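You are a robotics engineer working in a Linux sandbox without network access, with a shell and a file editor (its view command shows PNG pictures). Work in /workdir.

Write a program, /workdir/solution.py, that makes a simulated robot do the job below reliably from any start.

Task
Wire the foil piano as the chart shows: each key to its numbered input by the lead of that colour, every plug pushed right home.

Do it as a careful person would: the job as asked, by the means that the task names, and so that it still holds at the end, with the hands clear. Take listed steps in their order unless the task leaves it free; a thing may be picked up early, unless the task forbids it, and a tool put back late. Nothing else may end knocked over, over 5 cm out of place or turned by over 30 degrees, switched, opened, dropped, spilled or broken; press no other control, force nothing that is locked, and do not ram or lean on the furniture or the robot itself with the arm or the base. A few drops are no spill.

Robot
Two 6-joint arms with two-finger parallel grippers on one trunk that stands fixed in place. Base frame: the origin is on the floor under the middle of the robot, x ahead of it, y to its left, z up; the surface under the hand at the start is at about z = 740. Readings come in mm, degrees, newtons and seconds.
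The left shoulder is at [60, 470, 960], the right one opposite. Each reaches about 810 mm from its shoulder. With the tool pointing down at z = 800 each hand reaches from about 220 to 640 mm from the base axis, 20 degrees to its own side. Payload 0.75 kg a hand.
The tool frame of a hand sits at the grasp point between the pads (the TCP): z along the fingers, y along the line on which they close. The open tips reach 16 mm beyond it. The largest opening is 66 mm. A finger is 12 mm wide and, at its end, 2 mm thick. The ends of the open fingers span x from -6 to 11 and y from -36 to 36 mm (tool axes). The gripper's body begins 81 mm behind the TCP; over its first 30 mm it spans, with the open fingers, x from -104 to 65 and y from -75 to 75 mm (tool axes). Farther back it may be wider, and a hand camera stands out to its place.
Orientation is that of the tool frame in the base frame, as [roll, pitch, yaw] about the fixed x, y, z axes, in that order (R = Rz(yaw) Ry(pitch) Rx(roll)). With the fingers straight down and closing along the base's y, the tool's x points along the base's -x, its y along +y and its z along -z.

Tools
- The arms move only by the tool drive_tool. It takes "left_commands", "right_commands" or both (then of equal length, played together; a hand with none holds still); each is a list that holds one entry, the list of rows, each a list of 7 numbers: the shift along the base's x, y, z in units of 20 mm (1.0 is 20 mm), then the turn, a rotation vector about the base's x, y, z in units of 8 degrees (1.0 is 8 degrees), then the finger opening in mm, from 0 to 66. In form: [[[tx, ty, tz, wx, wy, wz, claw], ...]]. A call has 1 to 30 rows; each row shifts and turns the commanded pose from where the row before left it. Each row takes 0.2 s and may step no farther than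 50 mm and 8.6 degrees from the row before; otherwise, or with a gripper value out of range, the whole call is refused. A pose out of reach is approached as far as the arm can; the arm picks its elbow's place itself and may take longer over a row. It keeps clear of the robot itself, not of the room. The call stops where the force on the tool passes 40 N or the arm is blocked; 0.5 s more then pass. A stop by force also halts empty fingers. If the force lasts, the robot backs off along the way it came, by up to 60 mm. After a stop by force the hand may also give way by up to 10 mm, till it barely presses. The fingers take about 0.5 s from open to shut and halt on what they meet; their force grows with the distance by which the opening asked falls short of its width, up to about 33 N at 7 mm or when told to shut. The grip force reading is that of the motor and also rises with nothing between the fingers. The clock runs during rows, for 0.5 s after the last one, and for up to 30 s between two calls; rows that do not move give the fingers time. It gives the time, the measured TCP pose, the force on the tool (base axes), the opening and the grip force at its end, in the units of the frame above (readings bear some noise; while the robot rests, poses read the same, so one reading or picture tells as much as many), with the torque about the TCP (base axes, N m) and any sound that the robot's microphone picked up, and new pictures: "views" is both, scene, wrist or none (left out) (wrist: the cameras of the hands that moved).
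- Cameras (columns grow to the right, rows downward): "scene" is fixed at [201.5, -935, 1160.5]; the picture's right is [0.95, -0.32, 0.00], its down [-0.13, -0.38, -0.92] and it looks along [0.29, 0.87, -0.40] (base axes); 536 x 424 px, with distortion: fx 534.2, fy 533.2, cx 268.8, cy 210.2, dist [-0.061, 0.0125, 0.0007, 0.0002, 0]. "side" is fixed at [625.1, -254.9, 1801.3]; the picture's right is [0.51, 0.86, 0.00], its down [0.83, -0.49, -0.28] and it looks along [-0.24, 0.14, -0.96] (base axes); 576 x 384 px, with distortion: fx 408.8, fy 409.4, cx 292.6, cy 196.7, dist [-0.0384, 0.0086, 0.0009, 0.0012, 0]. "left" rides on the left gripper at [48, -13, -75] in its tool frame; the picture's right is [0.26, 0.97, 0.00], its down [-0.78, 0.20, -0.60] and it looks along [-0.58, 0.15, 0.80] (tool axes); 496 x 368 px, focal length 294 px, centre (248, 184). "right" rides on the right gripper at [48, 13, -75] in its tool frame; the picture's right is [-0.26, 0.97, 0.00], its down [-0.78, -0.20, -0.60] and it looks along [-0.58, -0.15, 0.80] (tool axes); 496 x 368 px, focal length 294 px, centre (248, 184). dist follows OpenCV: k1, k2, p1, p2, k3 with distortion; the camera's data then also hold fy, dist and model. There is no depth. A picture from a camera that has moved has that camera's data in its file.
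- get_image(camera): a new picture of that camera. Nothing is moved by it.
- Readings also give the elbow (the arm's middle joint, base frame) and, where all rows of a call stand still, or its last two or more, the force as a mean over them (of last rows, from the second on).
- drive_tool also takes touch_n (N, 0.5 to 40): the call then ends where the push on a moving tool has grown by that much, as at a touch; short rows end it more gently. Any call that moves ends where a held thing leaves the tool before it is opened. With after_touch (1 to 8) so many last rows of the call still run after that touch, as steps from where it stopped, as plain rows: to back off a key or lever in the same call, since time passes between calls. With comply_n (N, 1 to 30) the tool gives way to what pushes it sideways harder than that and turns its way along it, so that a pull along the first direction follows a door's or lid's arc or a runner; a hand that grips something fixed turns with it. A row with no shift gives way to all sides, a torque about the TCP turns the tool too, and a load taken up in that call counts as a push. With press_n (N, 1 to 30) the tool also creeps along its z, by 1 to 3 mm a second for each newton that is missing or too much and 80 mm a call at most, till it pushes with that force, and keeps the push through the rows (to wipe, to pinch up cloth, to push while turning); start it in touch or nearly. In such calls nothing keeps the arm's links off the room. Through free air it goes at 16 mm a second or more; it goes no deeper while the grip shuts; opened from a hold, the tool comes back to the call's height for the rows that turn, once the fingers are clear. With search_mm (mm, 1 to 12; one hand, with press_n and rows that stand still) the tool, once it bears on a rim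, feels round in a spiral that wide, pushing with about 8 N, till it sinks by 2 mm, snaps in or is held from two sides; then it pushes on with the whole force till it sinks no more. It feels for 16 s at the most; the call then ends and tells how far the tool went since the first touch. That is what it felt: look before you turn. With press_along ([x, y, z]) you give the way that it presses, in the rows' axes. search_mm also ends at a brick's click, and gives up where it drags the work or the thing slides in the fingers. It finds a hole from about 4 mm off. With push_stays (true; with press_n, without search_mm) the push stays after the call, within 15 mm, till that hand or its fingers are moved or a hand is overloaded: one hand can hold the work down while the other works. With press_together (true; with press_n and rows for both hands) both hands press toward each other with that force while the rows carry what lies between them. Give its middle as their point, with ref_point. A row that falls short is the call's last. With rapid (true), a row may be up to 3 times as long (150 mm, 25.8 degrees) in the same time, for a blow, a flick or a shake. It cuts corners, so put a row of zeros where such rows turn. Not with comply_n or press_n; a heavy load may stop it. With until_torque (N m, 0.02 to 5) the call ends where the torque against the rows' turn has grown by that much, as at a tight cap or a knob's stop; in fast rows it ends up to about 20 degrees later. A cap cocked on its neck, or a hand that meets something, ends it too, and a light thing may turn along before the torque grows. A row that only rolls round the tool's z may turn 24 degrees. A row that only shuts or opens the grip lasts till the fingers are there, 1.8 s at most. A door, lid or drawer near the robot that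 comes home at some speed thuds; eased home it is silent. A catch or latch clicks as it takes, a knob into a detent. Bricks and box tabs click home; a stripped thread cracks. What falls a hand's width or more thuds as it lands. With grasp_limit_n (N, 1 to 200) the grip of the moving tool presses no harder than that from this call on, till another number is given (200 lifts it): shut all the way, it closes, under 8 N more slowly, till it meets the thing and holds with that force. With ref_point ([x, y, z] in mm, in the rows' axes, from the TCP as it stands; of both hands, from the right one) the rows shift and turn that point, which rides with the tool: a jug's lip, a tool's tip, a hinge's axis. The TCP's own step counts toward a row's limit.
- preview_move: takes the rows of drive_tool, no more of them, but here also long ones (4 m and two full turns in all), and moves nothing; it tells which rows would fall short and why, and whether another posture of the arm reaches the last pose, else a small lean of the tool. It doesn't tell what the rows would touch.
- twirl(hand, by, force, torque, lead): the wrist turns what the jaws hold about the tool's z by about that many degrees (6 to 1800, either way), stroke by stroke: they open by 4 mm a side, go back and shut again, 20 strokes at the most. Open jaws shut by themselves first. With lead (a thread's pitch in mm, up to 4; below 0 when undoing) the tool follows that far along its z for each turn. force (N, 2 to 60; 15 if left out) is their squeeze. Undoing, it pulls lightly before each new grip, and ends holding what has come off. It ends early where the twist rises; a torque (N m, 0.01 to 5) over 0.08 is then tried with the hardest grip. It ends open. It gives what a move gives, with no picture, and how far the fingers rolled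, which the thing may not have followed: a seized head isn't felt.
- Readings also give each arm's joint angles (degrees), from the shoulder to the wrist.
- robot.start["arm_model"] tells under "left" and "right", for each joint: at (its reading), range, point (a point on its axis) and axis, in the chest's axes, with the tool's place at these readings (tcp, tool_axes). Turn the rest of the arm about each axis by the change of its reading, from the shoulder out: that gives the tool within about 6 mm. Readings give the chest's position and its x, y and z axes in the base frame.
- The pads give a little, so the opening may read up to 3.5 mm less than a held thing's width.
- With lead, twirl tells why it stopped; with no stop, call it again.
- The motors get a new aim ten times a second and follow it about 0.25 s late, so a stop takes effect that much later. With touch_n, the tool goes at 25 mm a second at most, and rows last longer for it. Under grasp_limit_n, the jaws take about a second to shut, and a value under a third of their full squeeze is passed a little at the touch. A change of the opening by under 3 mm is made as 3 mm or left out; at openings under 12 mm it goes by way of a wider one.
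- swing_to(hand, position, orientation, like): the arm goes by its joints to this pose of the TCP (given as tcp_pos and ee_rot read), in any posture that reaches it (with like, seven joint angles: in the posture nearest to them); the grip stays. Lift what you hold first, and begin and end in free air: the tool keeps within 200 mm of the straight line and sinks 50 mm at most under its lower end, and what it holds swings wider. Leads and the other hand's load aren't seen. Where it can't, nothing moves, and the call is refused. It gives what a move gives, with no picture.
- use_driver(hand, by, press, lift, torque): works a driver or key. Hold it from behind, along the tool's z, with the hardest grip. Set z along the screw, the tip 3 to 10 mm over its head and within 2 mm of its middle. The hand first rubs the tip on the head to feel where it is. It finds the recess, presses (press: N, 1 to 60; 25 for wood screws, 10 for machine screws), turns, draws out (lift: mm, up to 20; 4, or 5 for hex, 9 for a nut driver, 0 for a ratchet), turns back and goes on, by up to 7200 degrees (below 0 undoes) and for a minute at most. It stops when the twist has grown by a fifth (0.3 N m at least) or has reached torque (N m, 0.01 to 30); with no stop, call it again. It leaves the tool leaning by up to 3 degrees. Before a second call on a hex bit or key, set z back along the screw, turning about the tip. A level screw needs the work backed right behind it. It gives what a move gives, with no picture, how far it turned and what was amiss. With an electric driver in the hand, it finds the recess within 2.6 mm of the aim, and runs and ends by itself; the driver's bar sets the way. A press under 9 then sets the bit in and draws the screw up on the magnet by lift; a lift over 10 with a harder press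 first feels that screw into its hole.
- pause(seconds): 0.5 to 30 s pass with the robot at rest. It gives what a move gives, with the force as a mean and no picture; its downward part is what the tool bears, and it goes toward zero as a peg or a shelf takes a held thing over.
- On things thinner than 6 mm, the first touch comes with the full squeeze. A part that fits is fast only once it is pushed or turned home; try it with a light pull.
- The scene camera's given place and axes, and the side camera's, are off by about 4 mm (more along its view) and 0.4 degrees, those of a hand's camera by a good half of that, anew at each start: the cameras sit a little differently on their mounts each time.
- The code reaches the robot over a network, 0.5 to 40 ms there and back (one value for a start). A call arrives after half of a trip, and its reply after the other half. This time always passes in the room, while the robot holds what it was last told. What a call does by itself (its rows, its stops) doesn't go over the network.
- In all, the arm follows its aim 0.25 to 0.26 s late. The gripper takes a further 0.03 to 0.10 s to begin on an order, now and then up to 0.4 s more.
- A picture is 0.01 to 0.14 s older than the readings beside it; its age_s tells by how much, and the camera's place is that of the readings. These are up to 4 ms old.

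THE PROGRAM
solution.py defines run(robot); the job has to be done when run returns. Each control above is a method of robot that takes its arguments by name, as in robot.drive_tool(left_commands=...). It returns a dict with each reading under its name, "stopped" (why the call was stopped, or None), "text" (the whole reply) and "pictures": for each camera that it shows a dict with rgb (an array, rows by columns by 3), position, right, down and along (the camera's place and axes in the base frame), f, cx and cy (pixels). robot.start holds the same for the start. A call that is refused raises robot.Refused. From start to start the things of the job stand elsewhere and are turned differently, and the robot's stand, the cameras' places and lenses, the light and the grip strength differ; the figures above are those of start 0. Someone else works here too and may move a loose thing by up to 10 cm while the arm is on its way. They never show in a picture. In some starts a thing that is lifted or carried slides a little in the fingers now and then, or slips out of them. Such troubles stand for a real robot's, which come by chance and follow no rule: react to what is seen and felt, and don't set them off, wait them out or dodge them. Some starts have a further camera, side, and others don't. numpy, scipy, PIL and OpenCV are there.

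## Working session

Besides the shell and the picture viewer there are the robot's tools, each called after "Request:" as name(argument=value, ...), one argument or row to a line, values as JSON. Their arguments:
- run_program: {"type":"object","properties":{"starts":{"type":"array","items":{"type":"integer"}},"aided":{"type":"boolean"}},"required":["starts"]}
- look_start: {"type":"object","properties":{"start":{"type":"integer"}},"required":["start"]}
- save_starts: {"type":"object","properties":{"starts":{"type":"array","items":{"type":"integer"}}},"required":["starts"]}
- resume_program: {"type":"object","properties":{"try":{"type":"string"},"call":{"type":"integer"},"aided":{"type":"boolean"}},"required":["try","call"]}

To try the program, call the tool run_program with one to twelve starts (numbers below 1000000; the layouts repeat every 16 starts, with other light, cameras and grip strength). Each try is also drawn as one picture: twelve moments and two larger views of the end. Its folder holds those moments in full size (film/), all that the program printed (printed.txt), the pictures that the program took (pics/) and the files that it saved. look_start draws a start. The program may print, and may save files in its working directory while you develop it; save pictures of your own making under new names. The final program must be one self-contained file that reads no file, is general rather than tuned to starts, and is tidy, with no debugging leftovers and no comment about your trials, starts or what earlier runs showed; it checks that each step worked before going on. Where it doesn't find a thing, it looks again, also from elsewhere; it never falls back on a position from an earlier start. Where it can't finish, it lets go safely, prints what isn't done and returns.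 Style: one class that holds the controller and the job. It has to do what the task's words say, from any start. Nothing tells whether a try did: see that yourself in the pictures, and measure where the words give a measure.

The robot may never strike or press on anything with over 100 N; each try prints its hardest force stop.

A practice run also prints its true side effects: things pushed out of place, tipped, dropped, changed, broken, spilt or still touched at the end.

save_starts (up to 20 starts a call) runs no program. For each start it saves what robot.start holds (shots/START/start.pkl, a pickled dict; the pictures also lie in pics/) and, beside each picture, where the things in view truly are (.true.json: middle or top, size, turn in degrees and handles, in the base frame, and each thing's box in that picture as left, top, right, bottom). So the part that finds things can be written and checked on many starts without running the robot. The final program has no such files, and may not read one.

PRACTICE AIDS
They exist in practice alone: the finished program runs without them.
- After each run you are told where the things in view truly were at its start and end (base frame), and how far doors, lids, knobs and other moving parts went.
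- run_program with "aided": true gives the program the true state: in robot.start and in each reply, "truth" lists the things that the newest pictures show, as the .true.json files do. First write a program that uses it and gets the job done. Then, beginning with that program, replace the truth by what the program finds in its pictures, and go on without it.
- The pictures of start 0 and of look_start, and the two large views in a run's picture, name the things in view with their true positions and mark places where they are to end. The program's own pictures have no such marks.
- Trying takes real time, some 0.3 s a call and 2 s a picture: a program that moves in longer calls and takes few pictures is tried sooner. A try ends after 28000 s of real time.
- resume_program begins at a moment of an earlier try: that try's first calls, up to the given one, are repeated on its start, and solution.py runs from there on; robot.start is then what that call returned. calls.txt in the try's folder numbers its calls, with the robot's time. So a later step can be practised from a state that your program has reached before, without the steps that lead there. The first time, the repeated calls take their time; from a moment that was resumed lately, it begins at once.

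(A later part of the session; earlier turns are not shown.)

```bash
cd /workdir && cat src/p4_fetch.py
```

```text
    # ---------------------------------------------------------------- fetching a plug

    def look_down(self, point, distance, yaw=None, tilt=-12):
        """A picture of a place on the table by the nearer hand that can take one."""
        for hand in sorted(SIDE, key=lambda hand: norm(point - self.shoulder[hand])):
            view = self.look(hand, point, distance, yaw=yaw, tilt=tilt, lead=17)
            if view:
                return view
        return None

    def survey(self):
        """Notes where the leads lie on either side of the piano, and which run under its edge."""
        for y, x in ((240, -110), (240, 20), (400, 20), (400, -100),
                     (-240, -110), (-240, 20), (-360, 20), (-360, -100)):
            view = self.look_down(self.to_room([x, y, TABLE_Z]), 280)
            edge = self.to_room([[along, np.sign(y) * (BOARD_HALF + 6), TABLE_Z + 3]
                                 for along in np.arange(-BOARD_HALF, BOARD_HALF, 2)])
            for colour in COLOURS if view else ():
                cord = self.sample(self.likeness(view, colour), self.project(view, edge)) > 0.6
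                if cord.any():
                    self.caught[colour] = edge[cord].mean(0)
                for plug in self.plugs_in(view, colour):
                    known = self.lying.get(colour)
                    if known is None or plug.quality > known.quality:
                        self.lying[colour] = plug

    def anchor(self, colour):
        """Where the first plug of a lead is plugged in, or None."""
        return next((self.to_room(SOCKETS[socket]) for socket, owner in self.filled.items()
                     if owner == colour), None)

    def loose_plugs(self, colour):
        """Yields picture by picture the loose plugs of a colour, from where one was last seen."""
        spots = [self.to_room([x, y, TABLE_Z]) for x in (-130, -10, 100)
                 for y in (0, 190, -190, 350, -350, 510, -510)]
        last = self.lying[colour].middle if colour in self.lying else spots[0]
        spots.sort(key=lambda spot: norm(spot - last))
        anchor, rounds = self.anchor(colour), ((260, None), (200, 50), (200, -50))
        if anchor is not None:
            spots, rounds = [spot for spot in spots if norm(spot - anchor) < 280], rounds[:1]
        for distance, yaw in rounds:
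            for spot in [last] + spots:
                view = self.look_down(spot, distance, yaw=yaw)
                yield self.plugs_in(view, colour) if view else []

    def grasp_pose(self, hand, middle, pin):
        """The pose that takes a lying plug across, with its pin on the camera's side."""
        options = []
        for askew, tilt in itertools.product((0, -5, 5, -10, 10), (0, -8, 8, 16, 24)):
            axes = facing(bearing(-pin) + askew, tilt)
            options.append(((askew / 3) ** 2 + (tilt / 4) ** 2,
                            middle - 3.5 * pin - axes @ PADS, axes))
        return self.easiest(hand, options)

    def examine(self, hand, colour, plug):
        """Brings the fingers over a plug and measures it from there; None if it isn't there."""
        self.park(OTHER[hand])
        self.grip[hand] = 66.0
        for _ in range(3):
            pose = self.grasp_pose(hand, plug.middle, plug.pin)
            if pose is None:
                return plug
            place = pose[0] + UP * max(45, self.top_near(pose[0]) + 30 - pose[0][2])
            self.travel(hand, place, pose[1], None if norm(place - self.pose(hand)[0]) > 60 else 0)
            seen = self.plugs_in(self.snap(hand), colour)
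            if not seen:
                return None
            before, plug = plug, min(seen, key=lambda other: norm(other.middle - plug.middle))
            if norm(plug.middle - before.middle) < 12 and plug.pin @ before.pin > 0.95:
                break
        self.lying[colour] = plug
        return plug

    def lower(self, hand, place, axes, force):
        """Goes down gently to a pose; returns how far above it a touch has ended the way."""
        for _ in range(4):
            before = self.pose(hand)[0]
            self.follow(hand, [(place, axes)], 4, touch_n=force)
            now = self.pose(hand)[0]
            if norm(now - before) < 2.5 or now[2] - place[2] < 4:
                break
        return now[2] - place[2]

    def pick(self, hand, plug):
        """Takes a plug from above and lifts it, stepping aside where a finger lands on something."""
        place, axes = self.grasp_pose(hand, plug.middle, plug.pin)
        raised = plug.middle[2] - self.ground(plug.middle) - PLUG_RADIUS
        sink = raised + 1.5 if raised < 5 else 1.5
        outward = axes[:, 1] * np.sign(axes[:2, 1] @ (place[:2] - self.board[:2]))
        self.lean = bearing((plug.pin @ axes)[::-2])
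        self.grip[hand] = 23.0
        for aside in (0, 4, -4, 9):
            above = place + min(aside, 4) * outward + 17 * UP
            short = self.lower(hand, above + 5 * UP, axes, 8)
            if short < 6:
                self.settle(hand, above, axes, 1.0)
                short = self.lower(hand, place + aside * outward - sink * UP, axes, 5)
                self.say('   lowered by', short, 'raised', raised, 'aside', aside)
                if short < 6 + max(sink, 1.5):
                    self.set_grip(hand, 0, grasp_limit_n=200)
                    break
            else: self.say('   blocked', short, aside)
            self.follow(hand, [(self.pose(hand)[0] + 12 * UP, axes)])
        if not self.holding(hand):
            self.say('   missed', self.grip[hand], self.reading[hand + '_opening'])
            self.tried.append(plug.middle)
            self.set_grip(hand, 23)
        self.follow(hand, [(self.pose(hand)[0] + 50 * UP, axes)], 10)

    def holding(self, hand):
        return self.grip[hand] == 0 and 8 < self.reading[hand + "_opening"] < 13

    def held_plug(self, hand, colour, sunk=False):
        """The plug in the fingers, in the tool's frame; lean is its angle to their direction."""
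        if not self.holding(hand):
            return None
        view = self.snap(hand)
        shot = self.shot(view, self.eye_on_tool(hand), colour,
                         np.ones(view.rgb.shape[:2], np.float32), sunk)
        ray = unit(PADS - shot.eye[0])
        upward = unit(np.cross([0, 1, 0], ray))
        frame = np.array([upward, np.cross(ray, upward), ray])

        def shape(x):
            """Unknowns: shift up and across the picture and into it, roll and pitch of the pin."""
            pin = turn(2, x[..., 3]) @ turn(1, x[..., 4]) @ UP @ frame
            return PADS + x[..., :3] @ frame, pin

        def scores(guesses, weights=1.0):
            middle, pin = shape(guesses)
            pixels, normals, weight = self.edges(shot, middle, pin)
            fall = self.contrast(shot, pixels, normals, np.zeros(1))[0][..., 0]
            off_pads = norm(np.cross(middle - PADS, pin))
            return (((np.tanh(fall / 0.25) - 0.2) * weight * weights).sum(1)
                    - (pin[:, 1] / 0.06) ** 2 - 2 * np.log1p((off_pads / 2) ** 2))

        def best_of(guesses, weights=1.0):
            parts = np.array_split(guesses, len(guesses) // 300 + 1)
            return guesses[np.argmax(np.concatenate([scores(part, weights) for part in parts]))]

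        def grid(centre, *steps):
            return centre + np.array(list(itertools.product(
                *(np.arange(-count, count + 1) * step for count, step in steps))))

        flanks = best_of(grid([0, 0, 0, 0, 90], (1, 5), (8, 0.3), (0, 0), (14, 0.8), (2, 24)),
                         EDGES[:, 3] == 0)
        plugs = []
        for pitch in range(20, 160, 14):
            guesses = grid([-3, flanks[1], 0, flanks[3], pitch],
                           (30, 0.5), (0, 0), (1, 3), (0, 0), (1, 5))
            guesses[:, 1] += (guesses[:, 0] - flanks[0]) * np.tan(np.radians(flanks[3]))
            guess = best_of(grid(best_of(guesses), (1, 0.25), (1, 0.2), (2, 1), (1, 0.6), (1, 2)))
            x, quality = self.fit_plug(shot, shape, guess, np.array([1, 1, 1, 2, 5]), (1.6, 1.2))
            middle, pin = shape(x - [0, 0, HIDDEN_WIDTH_ERROR, 0, 0])
            lean = bearing(pin[::-2])
            score = scores(x[None])[0] - np.log1p(((lean - self.lean) / 15) ** 2)
            plugs.append(SimpleNamespace(middle=middle, pin=pin, tip=middle + PIN_TIP * pin,
                                         lean=lean, quality=quality, score=score, view=view))
        plug = max(plugs, key=lambda plug: plug.score)
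        if plug.quality < 0.55:
            return None
        self.lean = plug.lean
        return plug

    def draw_out(self, hand, point):
        """Draws the held lead up and away from where its cord is caught under the board."""
        inward = self.board[2] - 90 * np.sign(self.to_board(point)[1])
        pose = self.easiest(hand, [
            ((askew / 20) ** 2 + (slant / 45 - 1) ** 2 * 9 + (tilt / 15 + 2) ** 2,
             point + 250 * turn(2, inward + askew) @ turn(1, -slant) @ UP, facing(inward + askew, tilt))
            for askew in range(-60, 61, 15) for slant in (45, 30, 15) for tilt in (-30, -15, 0)])
        if pose:
            place, axes = pose
            self.follow(hand, [(point + 0.65 * (place - point), axes)])
            self.follow(hand, [(place, axes)], 10)

    def hoist(self, hand, point, yaw=None, anchor=None):
        """Holds the plug so high over a point that its cord hangs free or is nearly taut."""
        yaw = bearing(-self.pose(hand)[1][:, 0]) if yaw is None else yaw
        options = []
        for more, tilt, height in itertools.product(range(-180, 180, 30), (0, 15, -15, 30),
                                                    range(380, 220, -30)):
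            place = np.r_[point[:2], TABLE_Z + height] - turn(2, yaw + more) @ [35, 0, 0]
            if anchor is None or norm(place - anchor) < 300:
                options.append(((more / 90) ** 2 + abs(tilt) / 30 + (380 - height) / 15,
                                place, facing(yaw + more, tilt)))
        pose = self.easiest(hand, options)
        self.say('   hoist', None if pose is None else self.to_board(pose[0]))
        if pose:
            self.travel(hand, *pose, 920)

    def lay_out(self, hand, colour):
        """Leaves the held lead's other plug beside the piano, where the cord won't fling it."""
        y = self.to_board(self.pose(hand)[0])[1]
        side = np.sign(y) if abs(y) > BOARD_HALF else -SIDE[hand]
        spot = self.to_room([-65, side * (BOARD_HALF + 75), TABLE_Z])
        self.hoist(hand, spot)
        self.lying[colour] = SimpleNamespace(middle=spot, pin=UP)

    def resting_pose(self, hand, taker, colour):
        """The pose that lays the held plug flat and in line with its cord, in reach of taker."""
        anchor, now = self.anchor(colour), self.pose(hand)[0]
        source = self.lying[colour].middle if anchor is None else anchor
        others = self.tried + [plug.middle - back * plug.pin for other, plug in self.lying.items()
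                               if other not in self.filled.values() for back in (0, 60, 120)]
        spots = [(x, side * y) for x in range(-125, 0, 30) for y in (180, 205, 230) for side in (-1, 1)]
        spots += itertools.product((-110, -85), range(-100, 101, 25))
        flat, options = np.clip(self.lean - 90, -28, 16), []
        for x, y in spots:
            middle = self.to_room([x, y, 0])
            middle[2] = self.ground(middle) + PLUG_RADIUS
            cost = (norm(middle - now) / 150 + 2 * (abs(y) < BOARD_HALF)
                    + max(0, norm(middle - source) - 240) / 5
                    + sum(max(0, 60 - norm(middle - other)) for other in others) / 20)
            beyond = middle + 25 * unit(middle + HAND * UP - self.shoulder[taker])
            for askew, tilt in itertools.product(range(-60, 61, 20), {flat, flat / 2}):
                yaw = bearing(source - middle) + askew
                axes, plumb = facing(yaw, tilt), facing(yaw, 0)
                place = middle + abs(tilt) / 8 * UP - axes @ PADS
                if self.strain(hand, place, axes) < np.inf:
                    risk = min(3, self.strain(taker, beyond - plumb @ PADS, plumb)) + sum(
                        4 for way in facing(yaw + np.array([0, -35, 35]), 0)
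                        if self.grasp_pose(taker, beyond, way[:, 0]) is None)
                    options.append((cost + risk + (askew / 40) ** 2 + abs(tilt - flat) / 5, place, axes))
        return self.easiest(hand, options)

    def let_go(self, hand):
        """Opens the fingers and draws them back."""
        self.set_grip(hand, 24, grasp_limit_n=200)
        place, axes = self.pose(hand)
        self.follow(hand, [(place - 50 * axes[:, 2] + 6 * UP, axes)], 12)

    def lay_down(self, hand, taker, colour):
        """Puts the held plug down for taker to pick up, or else where it is."""
        place, axes = (self.resting_pose(hand, taker, colour)
                       or (self.pose(hand)[0] * [1, 1, 0] + TABLE_Z * UP, facing(0, 0)))
        self.say('lay down', hand, self.to_board(place), 'yaw', wrap(bearing(axes[:, 0]) - self.board[2]), 'lean', self.lean)
        self.travel(hand, np.r_[place[:2], 830], axes, 860)
        self.lower(hand, place + 14 * UP, axes, 4)
        self.set_grip(hand, 0, grasp_limit_n=4)
        self.lower(hand, place, axes, 4)
        self.let_go(hand)
        self.lying[colour] = SimpleNamespace(middle=place, pin=axes[:, 0])
        self.tried.append(place)
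```

```bash
cd /workdir && cat src/p5_insert.py
```

```text
    # ---------------------------------------------------------------- swivel

    def swivel_pose(self, spot, length, slant, tilt, gap=0.0):
        """The pose that has the pin's tip at the piano's front edge, slant off the vertical."""
        y, askew = spot
        yaw = self.board[2] + 180 + askew
        pads = self.to_room([-BOARD_HALF - gap, y, TABLE_Z + 9]) + length * (
            turn(2, yaw) @ turn(1, slant) @ UP)
        axes = facing(yaw, tilt)
        return pads - axes @ PADS, axes

    def swivel_spot(self, hand, socket):
        """The handiest (place along the front edge, yaw against it), or None if there is none."""
        def cost(spot):
            return abs(spot[0] - SOCKETS[socket, 1]) / 100 + (spot[1] / 10) ** 2 + sum(
                self.strain(hand, *self.swivel_pose(spot, 29, slant, tilt))
                for slant, tilt in ((52, 38), (-8, 30)))
        spot = min(itertools.product(range(-120, 121, 20), range(-40, 41, 10)), key=cost)
        return spot if cost(spot) < np.inf else None

    def swivel(self, hand, held, spot, lean, margin):
        """Pushes the pin against the front edge in a light grip until the plug has that lean."""
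        length = (held.tip - PADS) @ held.pin
        widest = max(min(held.lean + 20, 92), min(held.lean, 102))
        start, end = np.array([widest - 38, 38, 3]), np.array([lean - 30, 30, 2])
        place, axes = self.swivel_pose(spot, length, *start[:2], margin)
        away = turn(2, self.board[2]) @ [-1, 0, 0]
        if not self.travel(hand, place + 28 * UP, axes):
            return
        self.settle(hand, place + 18 * UP, axes, 1.5)
        short = self.lower(hand, place, axes, 5)
        if short < 6:
            self.set_grip(hand, 0, grasp_limit_n=3)
            self.follow(hand, [self.swivel_pose(spot, length, *stage)
                               for stage in np.linspace(start, end, 7)], 2.5)
            self.settle(hand, *self.swivel_pose(spot, length, *end), 2.5)
            self.say('   limit 3 aim', lean, 'swivel end', self.to_board(self.pose(hand)[0]) - self.to_board(self.swivel_pose(spot, length, *end)[0]), spot)
            self.set_grip(hand, 0, grasp_limit_n=200)
            self.lean = lean
        else: self.say('   swivel blocked', short)
        place, axes = self.pose(hand)
        self.follow(hand, [(place + 18 * away + 4 * UP, axes), (place + 18 * away + 50 * UP, axes)])

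    # ---------------------------------------------------------------- pushing home

    def plug_pose(self, socket, tip, pin, yaw, above=0.0):
        """The pose that holds a plug upright with its tip that far above a socket."""
        lean, skew = bearing(pin[[2, 0]]), np.degrees(np.arcsin(pin[1]))
        axes = turn(2, yaw) @ turn(1, 180) @ turn(0, skew) @ turn(1, -lean)
        return self.to_room(SOCKETS[socket]) + above * UP - axes @ tip, axes

    def plug_yaw(self, hand, socket, tip, pin):
        """The handiest yaw for pushing the plug in, or None if the hand doesn't reach."""
        def cost(yaw):
            return (wrap(yaw - self.board[2]) / 60) ** 2 + sum(
                self.strain(hand, *self.plug_pose(socket, tip, pin, yaw, above))
                for above in (-14, 45))
        yaw = min(range(-180, 180, 10), key=cost)
        return yaw if cost(yaw) < np.inf else None

    def lean_for(self, hand, socket):
        """A lean of the plug with which this hand can serve a socket, or None."""
        if self.swivel_spot(hand, socket) is None:
            return None
        for lean in (30, 34, 38):
            pins = turn(1, lean + np.array([-6, 3])) @ UP
            if all(self.plug_yaw(hand, socket, PADS + 30 * pin, pin) is not None for pin in pins):
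                return lean
        return None

    def handicap(self, hand, socket):
        """How ill a hand is suited to serve a socket; a failure at it counts one."""
        far = norm(self.to_room(SOCKETS[socket]) - self.shoulder[hand])
        lean = self.lean_for(hand, socket)
        return far / 100 + (100 if lean is None else lean / 8) + self.failures[hand, socket]

    def server(self, holder, socket):
        """The hand that is to serve a socket with a plug that holder has picked up."""
        return min(SIDE, key=lambda hand: self.handicap(hand, socket) + (hand != holder))

    def fit_to_push(self, hand, held, socket):
        """Whether a plug sits in the fingers so that they can push it in."""
        if held is None:
            return False
        room = BODY_HALF - max((FINGER_OUTLINE[1:3] - held.middle) @ held.pin)
        return (10 < held.lean < 47 and -3 < room < 12
                and self.plug_yaw(hand, socket, held.tip, held.pin) is not None)

    def offset(self, hand, held, socket):
        """The way from the pin's tip to the mouth of a socket; its z is how deep the pin is in."""
        place, axes = self.pose(hand)
        return self.to_room(SOCKETS[socket]) - place - axes @ held.tip

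    def engaged(self, hand, colour, socket):
        """The held plug if it is seen to be upright with its pin in the socket, else None."""
        held = self.held_plug(hand, colour, sunk=True)
        self.probe('at', hand, colour, held, socket)
        if held is None:
            return None
        off, upright = self.offset(hand, held, socket), (self.pose(hand)[1] @ held.pin)[2] < -0.96
        self.say('   engaged?', off, held.lean, held.quality)
        return held if upright and norm(off[:2]) < 7 and 3.5 < off[2] < 18 else None

    def enter(self, hand, held, socket, yaw, ahead):
        """Lowers the pin into the socket as far as it goes freely, feeling for the hole if need be."""
        place, axes = self.plug_pose(socket, held.tip, held.pin, yaw)
        aim = ahead * turn(2, yaw)[:, 0]
        for _ in range(3):
            self.follow(hand, [(place + aim + 11 * UP, axes)])
            self.settle(hand, place + aim + 7 * UP, axes, 0.7)
            self.follow(hand, [(place + aim + 3 * UP, axes)], 3)
            self.friction = self.force
            self.lower(hand, place + aim - 14 * UP, axes, 4)
            self.state('lowered', hand, held, socket, axes)
            off = self.offset(hand, held, socket) + aim
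            if off[2] > 1.5 or norm(off[:2]) < 2:
                break
        if off[2] < 5:
            self.send(hand, np.zeros((10, 6)), press_n=5, search_mm=5, press_along=[0, 0, -1])
            self.play[hand] = np.zeros(6)
            self.state('searched', hand, held, socket, axes)

    def push(self, hand, held, socket, yaw, pushes):
        """Presses and rocks the plug until it snaps, slips in the fingers or keels over."""
        upright = self.plug_pose(socket, held.tip, held.pin, yaw)[1]
        start, heard = self.offset(hand, held, socket), set(self.heard)
        for force, forward, sideways in pushes:
            rock = turn(2, yaw) @ turn(1, forward) @ turn(0, sideways) @ turn(2, -yaw)
            self.bear(hand, held.tip, rock @ upright, self.friction + force * UP)
            self.state('push%d,%d,%d' % (force, forward, sideways), hand, held, socket, upright)
            off = self.offset(hand, held, socket)
            if self.heard != heard or off[2] > 17.5 or norm((off - start)[:2]) > 5.5:
                break

    def pull(self, hand, held, socket):
        """Pulls the held plug out of its socket; returns whether it came."""
        for force in (6, 10, 13, 16, 19, 21):
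            self.bear(hand, held.tip, self.pose(hand)[1], -force * UP)
            self.state('pull%d' % force, hand, held, socket, self.pose(hand)[1])
            if self.offset(hand, held, socket)[2] < 6:
                place, axes = self.pose(hand)
                self.follow(hand, [(place + 15 * UP, axes)], 5)
                break
        if not self.holding(hand) or self.offset(hand, held, socket)[2] >= 6:
            return False
        self.forget(socket)
        return True

    def standing_out(self, hand, socket):
        """How far a plug just let go stands out, seen from a side where no cord hides its foot."""
        (place, axes), middle, rough = self.pose(hand), self.to_room(SOCKETS[socket]), []
        for spin in turn(2, np.array([0, 35, -35])):
            pose = middle + spin @ (place - middle), spin @ axes
            if self.strain(hand, *pose) < np.inf:
                self.settle(hand, *pose, 4)
            view = self.snap(hand)
            self.track(view)
            foot = self.foot(view, socket)
            gap = self.gap(view, socket, foot)
            self.say('   gap', gap, foot is not None)
            if gap is None and self.emptied(view, socket):
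                break
            if gap is not None and foot is not None:
                return gap
            rough += [] if gap is None else [gap + 0.7]
        return min(rough, default=3.0)

    def seat(self, hand, colour, held, socket, yaw):
        """Pushes an engaged plug home and lets go; takes a new hold while it is seen to stand out.

        A plug that can't be pushed flush has a cord under its shoulder and is pulled out again.
        """
        for _ in range(3):
            snapped = "snap" in self.heard
            if not snapped:
                self.push(hand, held, socket, yaw, PUSHES)
            if "snap" in self.heard:
                self.push(hand, held, socket, yaw, LAST_PUSHES)
            for _ in range(2):
                self.bear(hand, held.tip, self.pose(hand)[1], 0.2 * self.force)
            if (self.holding(hand) and "snap" not in self.heard and socket not in self.filled
                    and not self.engaged(hand, colour, socket)):
                return
            self.let_go(hand)
            self.filled[socket] = colour
            gap = self.standing_out(hand, socket)
            self.seated(colour, socket, gap)
            if gap < (FLUSH if snapped else 0.65 * FLUSH):
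                self.home.add(socket)
            if socket in self.home or socket not in self.filled:
                return
            held = self.regrip(hand, colour, socket, yaw, np.clip(gap, 0, 9))
            if held is None:
                return
        if not self.pull(hand, held, socket):
            self.let_go(hand)

    def regrip(self, hand, colour, socket, yaw, gap):
        """Takes hold of a plug that stands out of its socket by gap; None if that fails."""
        self.lean = 30
        pin = turn(1, self.lean) @ UP
        place, axes = self.plug_pose(socket, PADS + 30 * pin, pin, yaw, gap + BODY_HALF - PIN_TIP)
        self.grip[hand] = 22.0
        if norm(self.pose(hand)[0] - place) > 70:
            self.park(OTHER[hand])
            self.travel(hand, place - 50 * axes[:, 2], axes, 890)
        self.settle(hand, place - 30 * axes[:, 2], axes, 1.5)
        self.follow(hand, [(place, axes)], 8)
        self.settle(hand, place, axes, 1.0)
        self.set_grip(hand, 0)
        self.say('regripped')
        held = self.engaged(hand, colour, socket)
        if held is None:
            self.let_go(hand)
        return held

    def take_seated(self, socket):
        """Takes hold of the plug in a socket; returns the hand, the plug and the yaw, or None."""
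        pin = turn(1, 30) @ UP
        for hand in sorted(SIDE, key=lambda hand: self.handicap(hand, socket)):
            yaw = self.plug_yaw(hand, socket, PADS + 30 * pin, pin)
            held = yaw is not None and self.regrip(hand, self.filled[socket], socket, yaw, 1)
            if held:
                self.friction = np.zeros(3)
                return hand, held, yaw
        return None

    def insert(self, hand, colour, held, socket, ahead):
        """Carries the plug over a socket and pushes it home; returns whether the piano was found."""
        yaw = self.plug_yaw(hand, socket, held.tip, held.pin)
        for back, above in ((60, 75), (120, 130)):
            place, axes = self.plug_pose(socket, held.tip, held.pin, yaw, above)
            self.travel(hand, place - back * turn(2, yaw)[:, 0], axes, 875)
            if self.locate(self.snap(hand)):
                break
            self.say('   no rings')
        else:
            return False
        if self.travel(hand, *self.plug_pose(socket, held.tip, held.pin, yaw, 18), 0):
            held = self.held_plug(hand, colour)
            self.probe('hover', hand, colour, held, socket)
            if self.fit_to_push(hand, held, socket):
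                self.track(held.view)
                self.heard.clear()
                self.enter(hand, held, socket, yaw, ahead)
                if "snap" in self.heard or self.engaged(hand, colour, socket):
                    self.seat(hand, colour, held, socket, yaw)
        if self.grip[hand] == 0:
            place, axes = self.pose(hand)
            self.follow(hand, [(place + 35 * UP, axes)], 5)
        return True

    def unplug(self, socket):
        """Pulls a lead's first plug out again and lifts the lead clear; returns the hand or None."""
        taken = self.take_seated(socket)
        if taken is None:
            return None
        hand, held, _ = taken
        if self.pull(hand, held, socket):
            self.hoist(hand, self.to_room(SOCKETS[socket]))
            return hand
        self.let_go(hand)
        return None

    # ---------------------------------------------------------------- the job

    def fetch(self, colour, socket):
        """Tries to pick up a plug of a colour, by preference with a hand that can serve the socket.

        Returns the hand, or None if no plug is found within reach.
        """
        hands_on = {hand: self.server(hand, socket) != hand for hand in SIDE}

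        def drawback(choice):
            plug, hand = choice
            return (2 * hands_on[hand] + sum(norm(plug.middle - place) < 15 for place in self.tried)
                    + 4 * (1 - plug.quality) + norm(plug.middle - self.shoulder[hand]) / 1000)

        for plugs in self.loose_plugs(colour):
            for plug, hand in sorted(itertools.product(plugs, SIDE), key=drawback):
                if self.grasp_pose(hand, plug.middle, plug.pin):
                    plug = self.examine(hand, colour, plug)
                    if plug and self.grasp_pose(hand, plug.middle, plug.pin):
                        self.probe('examined', hand, colour, plug, None)
                        self.pick(hand, plug)
                        return hand
        return None

    def serve(self, hand, colour, socket):
        """Swivels the held plug as far as needed and plugs it in."""
        spot, lean = self.swivel_spot(hand, socket), self.lean_for(hand, socket)
        if self.anchor(colour) is not None:
            self.hoist(hand, self.to_room([-110, spot[0], 0]), self.board[2] + 180 + spot[1],
                       self.anchor(colour))
        margins, aims = [24, 16, 9], [-1.5, 1.5, 0]
        while aims and self.holding(hand):
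            held = self.held_plug(hand, colour)
            if held is None:
                place, axes = self.pose(hand)
                self.follow(hand, [(place + 15 * UP, turn(2, 15 * SIDE[hand]) @ axes)])
                held = self.held_plug(hand, colour)
            self.probe('picked' if len(margins) + len(aims) == 6 else 'swivelled' if len(aims) == 3 else 'again', hand, colour, held, socket)
            if self.fit_to_push(hand, held, socket):
                if not self.insert(hand, colour, held, socket, aims.pop()):
                    return
            elif held and margins and lean + 5 < held.lean < 115:
                self.swivel(hand, held, spot, lean, margins.pop())
            else:
                return

    def connect(self, colour, socket, hand=None):
        """Gets a plug of a colour into a socket, beginning with one that hand may hold already."""
        fresh, misses, self.tried = self.anchor(colour) is None, 0, []
        for _ in range(9):
            hand = hand if hand and self.holding(hand) else self.fetch(colour, socket)
            if hand is None:
                break
            if not self.holding(hand):
                misses += 1
                if misses == 3 and self.anchor(colour) is not None:
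                    break
                continue
            if colour in self.caught:
                self.draw_out(hand, self.caught.pop(colour))
                self.say('   drawn out')
            if fresh:
                self.lay_out(hand, colour)
                fresh = False
            if self.holding(hand) and self.server(hand, socket) != hand:
                self.lay_down(hand, OTHER[hand], colour)
                self.failures[OTHER[hand], socket] += 0.3
                continue
            if self.holding(hand) and self.lean_for(hand, socket):
                self.serve(hand, colour, socket)
            if socket in self.filled:
                break
            self.failures[hand, socket] += 1
            if self.holding(hand):
                self.lay_down(hand, self.server(hand, socket), colour)
            self.check_piano(hand)

    def wire(self, colour, key, socket):
        """Plugs in both ends of a lead, and starts anew if the second plug can't be had."""
        holder = None
        for last in (False, True):
            if key not in self.filled:
                self.say('---', colour, SOCKET_NAMES[key])
                self.connect(colour, key, holder)
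            if key in self.filled and socket not in self.filled:
                self.say('---', colour, SOCKET_NAMES[socket])
                self.connect(colour, socket)
            if key not in self.filled or socket in self.filled or last:
                return
            holder = self.unplug(key)

    def inspect(self):
        """Looks at all plugs anew, and pushes those again that aren't known to be home."""
        self.check_piano("right")
        unseen = set(self.filled)
        for x, y, yaw in ((30, -60, 0), (30, 60, 0), (10, 0, 0), (10, -60, 60), (10, 60, -60),
                          (60, -60, -30), (60, 60, 30), (0, -90, -40), (0, 90, 40)):
            view = unseen and self.look_down(self.to_room([x, y, 800]), 210, yaw=yaw, tilt=25)
            for socket in sorted(unseen) if view and self.track(view) else ():
                gap = self.gap(view, socket)
                self.say('   far gap', SOCKET_NAMES[socket], gap)
                if self.emptied(view, socket) if gap is None else gap < 2 * FLUSH:
                    unseen.remove(socket)
        self.home -= unseen
        for socket in sorted(set(self.filled) - self.home):
            self.say('--- again', SOCKET_NAMES[socket])
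            colour, taken = self.filled[socket], self.take_seated(socket)
            if taken:
                hand, held, yaw = taken
                self.heard = {"snap"}
                self.seat(hand, colour, held, socket, yaw)
                if socket not in self.filled:
                    self.connect(colour, socket, hand)

    def work(self):
        """Does the job; returns what is left undone."""
        if not self.get_bearings():
            return ["all leads, for the piano wasn't found"]
        wiring = self.read_chart()
        self.say('chart', wiring)
        if wiring is None:
            return ["all leads, for the chart couldn't be read"]
        self.survey()
        order = sorted(wiring, key=lambda colour: abs(self.to_board(self.lying[colour].middle)[1])
                       if colour in self.lying else np.inf)
        self.mark()
        for _ in range(3):
            for colour in order:
                self.wire(colour, *wiring[colour])
            self.inspect()
            if len(self.home) == len(SOCKETS):
                break
        return [f"{colour} plug in socket {SOCKET_NAMES[socket]}" for colour in order
                for socket in wiring[colour] if socket not in self.home]

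    def run(self):
        try:
            undone = self.work()
        except self.robot.Refused as refusal:
            undone = [f"the rest of the wiring, for a move was refused ({refusal})"]
        for hand in SIDE:
            if self.grip[hand] == 0:
                place, axes = self.pose(hand)
                self.lower(hand, np.r_[place[:2], TABLE_Z + 10], axes, 5)
                self.let_go(hand)
            self.park(hand)
        print("Not done: " + "; ".join(undone) if undone else "All ten plugs are home.")
```

```bash
cd /workdir && cat src/p2_see.py
```

```text
    # ---------------------------------------------------------------- cameras

    @staticmethod
    def given_camera(picture):
        u, _, v = np.linalg.svd(np.array([picture[k] for k in ("right", "down", "along")]).T)
        return np.array(picture["position"], float), u @ v

    def eye_on_tool(self, hand, error=None):
        error = self.error[hand] if error is None else error
        place, axes = self.mount[hand]
        return place + error[6:9], Rotation.from_rotvec(error[9:], True).as_matrix() @ axes

    def eye_in_room(self, hand, joints, error=None):
        error = self.error[hand] if error is None else error
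        place, axes = self.forward(hand, joints + error[:6])
        eye, eye_axes = self.eye_on_tool(hand, error)
        return place + axes @ eye, axes @ eye_axes

    def snap(self, hand):
        """A new picture of a hand's camera, with the joint readings that belong to it."""
        picture = self.robot.get_image(camera=hand)["pictures"][hand]
        eye, eye_axes = self.given_camera(picture)
        axes = eye_axes @ self.mount[hand][1].T
        view = SimpleNamespace(
            hand=hand, rgb=np.asarray(picture["rgb"], np.uint8), focal=picture["f"],
            centre=np.array([picture["cx"], picture["cy"]], float),
            joints=self.inverse(hand, eye - axes @ self.mount[hand][0], axes),
            opening=self.reading[hand + "_opening"])
        view.gray = cv2.cvtColor(view.rgb, cv2.COLOR_RGB2GRAY).astype(np.float32)
        view.eye = self.eye_in_room(hand, view.joints)
        return view

    @staticmethod
    def project(view, points, eye=None):
        place, axes = view.eye if eye is None else eye
        seen = (points - place) @ axes
        return view.centre + view.focal * seen[..., :2] / np.maximum(seen[..., 2:], 1.0)

    @staticmethod
    def on_level(view, pixels, z):
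        """Where the rays through these pixels meet the height z."""
        flat = (np.asarray(pixels, float) - view.centre) / view.focal
        rays = np.concatenate([flat, np.ones_like(flat[..., :1])], -1) @ view.eye[1].T
        return view.eye[0] + rays * (z - view.eye[0][2]) / np.minimum(rays[..., 2:], -0.05)

    @staticmethod
    def sample(image, pixels):
        """The image's values at an array of pixels, zero outside it."""
        table = np.asarray(pixels, np.float32).reshape((-1,) + ((1,) + np.shape(pixels))[-2:])
        values = cv2.remap(image, table, None, cv2.INTER_LINEAR)
        return values.reshape(np.shape(pixels)[:-1] + image.shape[2:])

    def clear(self, view):
        """1 where the fingers don't hide the view."""
        mask = np.ones(view.rgb.shape[:2], np.float32)
        for side in (-1, 1):
            outline = FINGER_OUTLINE * [1, side, 1] + [0, side * view.opening / 2, 0]
            outer, tip, heel, inner = self.project(view, outline, self.eye_on_tool(view.hand))
            corners = [tip + 900 * unit(outer - tip), tip, heel, heel + 900 * unit(inner - heel)]
            cv2.fillPoly(mask, [np.int32(corners)], 0)
        return cv2.erode(mask, np.ones((7, 7)), borderValue=0)

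    def balanced(self, view):
        """A picture without its colour cast; what was overexposed stays white."""
        white = self.white[view.hand]
        return cv2.GaussianBlur(np.minimum(view.rgb / white, 255 / white.max()), (0, 0), 0.6)

    def chroma(self, view):
        """Saturation and hue of each pixel as a complex number."""
        hsv = cv2.cvtColor(self.balanced(view), cv2.COLOR_RGB2HSV)
        hue, saturation, value = np.moveaxis(hsv, -1, 0)
        return saturation * np.clip(value / 14, 0, 1) * np.exp(1j * np.radians(hue))

    def likeness(self, view, colour):
        """1 for a pixel of a lead's colour, 0 for a grey one."""
        hue, saturation = COLOURS[colour]
        ratio = self.chroma(view) / (saturation * np.exp(1j * np.radians(hue)))
        return np.clip(1 - np.hypot(np.minimum(ratio.real - 1, 0), 1.5 * ratio.imag), 0, 1)

    def tint(self, view, colour):
        """How much light of a lead's hue each pixel has; unlike saturation it blurs evenly."""
        channels = np.exp(1j * np.radians(np.array([0, 120, 240]) - COLOURS[colour][0]))
        light = self.balanced(view) @ channels
        return np.float32(np.maximum(light.real - 0.7 * abs(light.imag), 0))

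    def from_above(self, view, image, middle, half, cell, yaw=0.0):
        """A level square round middle as seen from above, and the room's point of each cell."""
        steps = np.arange(-round(half / cell), round(half / cell) + 1) * cell
        square = np.stack(np.meshgrid(steps, steps, [0.0], indexing="ij"), -1)[:, :, 0]
        points = middle + square @ turn(2, yaw).T
        return self.sample(image, self.project(view, points)), points

    @staticmethod
    def summit(score, points, i, j):
        """The point between the cells at which the score peaks near cell i, j."""
        fine = [(a - c) / (2 * min(a - 2 * b + c, -1e-9))
                for a, b, c in (score[i - 1:i + 2, j], score[i, j - 1:j + 2])]
        return points[i, j] + fine @ (points[[i + 1, i], [j, j + 1]] - points[i, j])

    def vantage(self, hand, target, distance, yaw=None, tilt=-10.0, lead=24.0):
        """A pose from which the camera sees target, lead degrees ahead of the fingers' way."""
        eye = self.eye_on_tool(hand)[0]
        ray = unit(turn(1, -lead) @ UP - [0, eye[1] / distance, 0])
        yaw = bearing(target - self.shoulder[hand]) / 2 if yaw is None else yaw
        options = []
        for more_yaw, more_tilt, share in itertools.product(
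                range(-60, 61, 15), range(-16, 49, 8), (1.0, 0.85, 1.2)):
            axes = facing(yaw + more_yaw, tilt + more_tilt)
            place = target - axes @ (ray * distance * share + eye)
            if place[2] > self.top_near(place) + 35 and abs(tilt + more_tilt) <= 36:
                cost = (more_yaw / 20) ** 2 + (more_tilt / 12) ** 2 + 4 * abs(share - 1)
                options.append((cost, place, axes))
        return self.easiest(hand, options)

    def top_near(self, place):
        """Height of what may stand under the fingers there."""
        if self.board is None:
            return 850
        x, y, _ = self.to_board(place)
        return 835 if x > -70 and abs(y) < BOARD_HALF + 20 else BOARD_Z

    def look(self, hand, target, distance, **how):
        """A picture of target from about that far, or None if the hand can't get one."""
        pose = self.vantage(hand, np.asarray(target, float), distance, **how)
        if pose is None:
            return None
        self.park(OTHER[hand])
        self.grip[hand] = 66.0
        self.travel(hand, *pose)
        return self.snap(hand)

    # ---------------------------------------------------------------- the piano

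    def rings(self, view, middle, half, cell):
        """(pixel, point) of each ring within a square on the level of a socket row, best first."""
        image, points = self.from_above(view, view.gray, middle, half + 11, cell)
        steps = np.arange(-round(10 / cell), round(10 / cell) + 1) * cell
        radius = np.hypot(*np.meshgrid(steps, steps))
        blur = max(0.2, 0.45 * norm(middle - view.eye[0]) / view.focal)
        hole, ring = (1 / (1 + np.exp((radius - edge) / blur))
                      for edge in (HOLE_RADIUS, RING_RADIUS))
        weight = np.clip((9.6 - radius) / cell + 0.5, 0, 1)
        weight /= weight.sum()
        zones = np.stack([hole, ring - hole, 1 - ring])
        sums = np.stack([cv2.filter2D(image, cv2.CV_64F, zone * weight) for zone in zones], -1)
        shades = sums @ np.linalg.inv(np.einsum("aij,bij,ij->ab", zones, zones, weight))
        mean = sums.sum(-1)
        spread = cv2.filter2D(image * image, cv2.CV_64F, weight) - mean ** 2
        score = ((shades * sums).sum(-1) - mean ** 2) / (spread + 4)
        hole, ring, face = np.moveaxis(shades, -1, 0)
        if middle[2] < SOCKETS[:, 2].mean():
            likely = (face > hole + 25) & (face > ring - 15)
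        else:
            likely = ring > face + 10
        peaks = likely & (ring > hole + 8) & (score > 0.72)
        peaks &= score == cv2.dilate(score, np.ones((7, 7)))
        peaks &= abs(points - middle).max(-1) <= half
        found = []
        for i, j in sorted(np.argwhere(peaks), key=lambda at: -score[tuple(at)]):
            point = self.summit(score, points, i, j)
            rim = self.project(view, point + [[8, 0, 0], [-8, 0, 0], [0, 8, 0], [0, -8, 0]])
            if (rim > 0).all() and (rim < view.rgb.shape[1::-1]).all():
                found.append((self.project(view, point), point))
        return found

    def learn_labels(self):
        """Keeps a picture of each socket's label, for they stay in sight as the sockets fill."""
        views = {id(view): view for view, stand, *_ in self.sightings
                 if stand == len(self.former_boards)}.values()
        layers = [np.dstack([view.gray, self.clear(view)]) for view in views]
        for mark in range(len(SOCKETS), len(MARKS)):
            patches = [self.from_above(view, layer, self.to_room(MARKS[mark]), 11, 0.5,
                                       self.board[2])[0] for view, layer in zip(views, layers)]
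            patches = [(patch[..., 0] - patch[..., 0].mean()) / (patch[..., 0].std() + 1)
                       for patch in patches if patch[..., 1].min() > 0.9]
            if patches:
                self.labels[mark] = np.median(patches, axis=0)

    def label(self, view, mark, reach):
        """(pixel, point) of a label within reach of its place as a list, empty if it isn't seen."""
        image, points = self.from_above(view, view.gray, self.to_room(MARKS[mark]), reach + 11, 0.5,
                                        self.board[2])
        score = cv2.matchTemplate(image, self.labels[mark], cv2.TM_CCOEFF_NORMED)
        i, j = np.add(np.unravel_index(score[1:-1, 1:-1].argmax(), np.subtract(score.shape, 2)), 1)
        if score[i, j] < max(0.8, score[i - 1:i + 2, j - 1:j + 2].max()):
            return []
        point = self.summit(score, points[22:, 22:], i, j)
        return [(self.project(view, point), point)]

    def match_marks(self, view, middle):
        """The ways to lay the piano on most rings and labels in view, as (pose, {mark: pixel})."""
        seen = [(k, pixel, point) for row in (0, 5) for pixel, point in
                self.rings(view, np.r_[middle[:2], SOCKETS[row, 2]], 240, 0.8)[:8]
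                for k in range(row, row + 5) if k not in self.filled]
        seen += [(k, *found) for k in self.labels for found in self.label(view, k, 130)]
        labelled = [(k, complex(*point[:2]), pixel) for k, pixel, point in seen]
        pattern = MARKS[:, 0] + 1j * MARKS[:, 1]
        ways = {}
        for (k, a, _), (m, b, _) in itertools.combinations(labelled, 2):
            if k == m or a == b:
                continue
            scale = (a - b) / (pattern[k] - pattern[m])
            if abs(abs(scale) - 1) > 0.15 or abs(np.angle(scale, True)) > 60:
                continue
            origin = a - scale * pattern[k]
            hits = {n: pixel for n, at, pixel in labelled
                    if abs(origin + scale * pattern[n] - at) < 7}
            ways[frozenset((n, *pixel) for n, pixel in hits.items())] = (
                np.array([origin.real, origin.imag, np.angle(scale, True)]), hits)
        most = max(map(len, ways), default=0)
        return [way for key, way in ways.items() if len(key) == most]

    def calibrate(self):
        """Fits the arms' errors and the piano's poses to all marks sighted so far."""
        spread = np.tile(ERROR_SPREAD, 2)
        boards = np.array(self.former_boards + [self.board])
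        data = [[np.array(column) for column in zip(*(
            (view.joints, stand, MARKS[mark], (pixel - view.centre) / view.focal)
            for view, stand, mark, pixel in self.sightings if view.hand == hand))]
            for hand in SIDE]

        def misfit(x):
            poses = x[24:].reshape(-1, 3)
            parts = [x[:24] / spread, ((poses - boards) / [100, 100, 5]).ravel()]
            for hand, error, columns in zip(SIDE, (x[:12], x[12:24]), data):
                if columns:
                    joints, stands, marks, rays = columns
                    eyes, axes = self.eye_in_room(hand, joints, error)
                    points = np.einsum("nij,nj->ni", turn(2, poses[stands, 2]), marks)
                    points[:, :2] += poses[stands, :2]
                    seen = np.einsum("ni,nij->nj", points - eyes, axes)
                    off = (seen[:, :2] / seen[:, 2:] - rays).ravel() / 0.002
                    parts.append(off / (1 + off ** 2) ** 0.25)
            return np.concatenate(parts)

        x = least_squares(misfit, np.r_[self.error["left"], self.error["right"], boards.ravel()],
                          x_scale="jac", max_nfev=30).x
        self.error, self.board = dict(zip(SIDE, (x[:12], x[12:24]))), x[-3:]
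        self.former_boards = list(x[24:-3].reshape(-1, 3))
        for view, *_ in self.sightings:
            view.eye = self.eye_in_room(view.hand, view.joints)

    def note(self, view, found):
        """Takes the {mark: pixel} of one picture into the calibration."""
        stand = len(self.former_boards)
        self.sightings = [sighting for sighting in self.sightings if sighting[0] is not view]
        self.sightings += [(view, stand, mark, pixel) for mark, pixel in found.items()]
        self.calibrate()

    def sight(self, view, reach):
        """{mark: pixel} of the marks that are seen within reach of their places and agree."""
        found = {}
        for mark, point in enumerate(self.to_room(MARKS)):
            if mark in self.filled or norm(point - view.eye[0]) > 400:
                continue
            if mark < len(SOCKETS):
                seen = self.rings(view, point, reach, 0.4 if reach < 12 else 0.8)
            else:
                seen = self.label(view, mark, reach) if mark in self.labels else []
            for pixel, at in seen[:1]:
                found[mark] = pixel, at - point
        shift = np.median([off for _, off in found.values()], axis=0) if found else None
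        return {mark: pixel for mark, (pixel, off) in found.items()
                if norm(off - shift) < 1.5 + reach / 3}

    def track(self, view):
        """Fits the piano's pose to the marks near their places; returns whether there are any."""
        found = self.sight(view, 8)
        if not found:
            return False
        marks, pixels, before = MARKS[list(found)], np.array(list(found.values())), self.board

        def misfit(x):
            """Unknowns: the change of the piano's pose and the error in the camera's height."""
            eye = view.eye[0] + x[3] * UP, view.eye[1]
            off = self.project(view, self.to_room(marks, before + x[:3]), eye) - pixels
            return np.r_[off.ravel() / 0.7, x / [4, 4, 1, 0.8]]

        x = least_squares(misfit, np.zeros(4), loss="soft_l1").x
        self.say('   track', sorted(found), x, 'res', abs(misfit(x)[:-4]).max())
        self.board = before + x[:3]
        return True

    def locate(self, view):
        """Like track, but also finds a piano that has been moved a good way."""
        ways = self.match_marks(view, self.to_room([30, 0, 0]))
        if len(ways) == 1 and len(ways[0][1]) > max(3, len(self.sight(view, 8)) + 1):
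            self.say('   piano moved?', ways[0][0] - self.board, sorted(ways[0][1]))
            self.board = ways[0][0]
        return self.track(view)

    def find_piano(self, hand):
        """Looks round until the marks in one picture fit the piano in only one way."""
        if self.board is None:
            spots = [np.array([x, y, 780.0]) for y in (-70, 70, -210, 210) for x in (440, 350, 530)]
        else:
            spots = [self.to_room([x, y, 780]) for y in (0, -90, 90) for x in (0, -90, 80)]
        for spot in spots:
            for distance in (300, 270, 330):
                view = self.look(hand, spot, distance, yaw=0, tilt=0, lead=15)
                ways = self.match_marks(view, spot) if view else []
                if not ways or len(ways[0][1]) < 3:
                    break
                board, hits = ways[0]
                if len(ways) == 1 and len(hits) >= (4 if self.labels else 6):
                    self.former_boards += [] if self.board is None else [self.board]
                    self.board = board
                    self.note(view, hits)
                    return True
                middle = np.mean([board for board, _ in ways], axis=0)
                spot = self.to_room(SOCKETS[2], middle)
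        return False

    def calibrate_hand(self, hand):
        """Photographs the sockets with the wrist turned every way."""
        side, views = SIDE[hand], []
        for yaw, tilt, distance, across in (
                (10, 10, 260, 0), (-25, -5, 200, -50), (-60, 15, 190, -60), (15, -25, 190, -60),
                (35, 30, 150, 0), (75, 20, 170, -30), (110, -15, 180, -60), (160, -20, 190, -60),
                (180, 15, 170, -70), (90, 5, 150, -100), (70, 0, 240, -40)):
            target = self.to_room([25, across * side, 785])
            view = self.look(hand, target, distance, yaw=yaw * side, tilt=tilt, lead=22)
            if view:
                views.append(view)
                ways = self.match_marks(view, target)
                if len(ways) == 1 and len(ways[0][1]) >= 6:
                    self.note(view, ways[0][1])
        if not any(view.hand == hand for view, *_ in self.sightings) and not self.find_piano(hand):
            return False
        for reach in (16, 3):
            used = 0
            for view in views:
                view.eye = self.eye_in_room(hand, view.joints)
                found = self.sight(view, reach)
                self.note(view, found if len(found) >= 3 else {})
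                used += len(found) >= 3
        faces = [self.sample(view.rgb, self.project(view, self.to_room(SOCKETS[k] + [0, y, 0])))
                 for view, _, k, _ in self.sightings if view.hand == hand and k < 5
                 for y in (-14, 14)]
        shades = [face / face.mean() for face in faces if 40 < face.max() < 250]
        if shades:
            self.white[hand] = np.median(shades, axis=0).astype(np.float32)
        return used >= 4 and abs(self.error[hand] / ERROR_SPREAD).max() < 4.5

    def get_bearings(self):
        """Finds the piano and calibrates both hands on it; starts over if that doesn't add up."""
        for _ in range(3):
            self.error = {hand: np.zeros(12) for hand in SIDE}
            self.board, self.former_boards, self.sightings = None, [], []
            if ((self.find_piano("right") or self.find_piano("left"))
                    and self.calibrate_hand("right") and self.calibrate_hand("left")):
                self.learn_labels()
                return True
            self.say('bearings again', self.error)
        return False

    def check_piano(self, hand):
        """Makes sure that the piano is where it is believed to be."""
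        view = self.look(hand, self.to_room([10, -40 * SIDE[hand], 785]), 250, tilt=5, lead=18)
        if not (view and self.locate(view)):
            self.say('   find piano')
            self.find_piano(hand) or self.find_piano(OTHER[hand])
```

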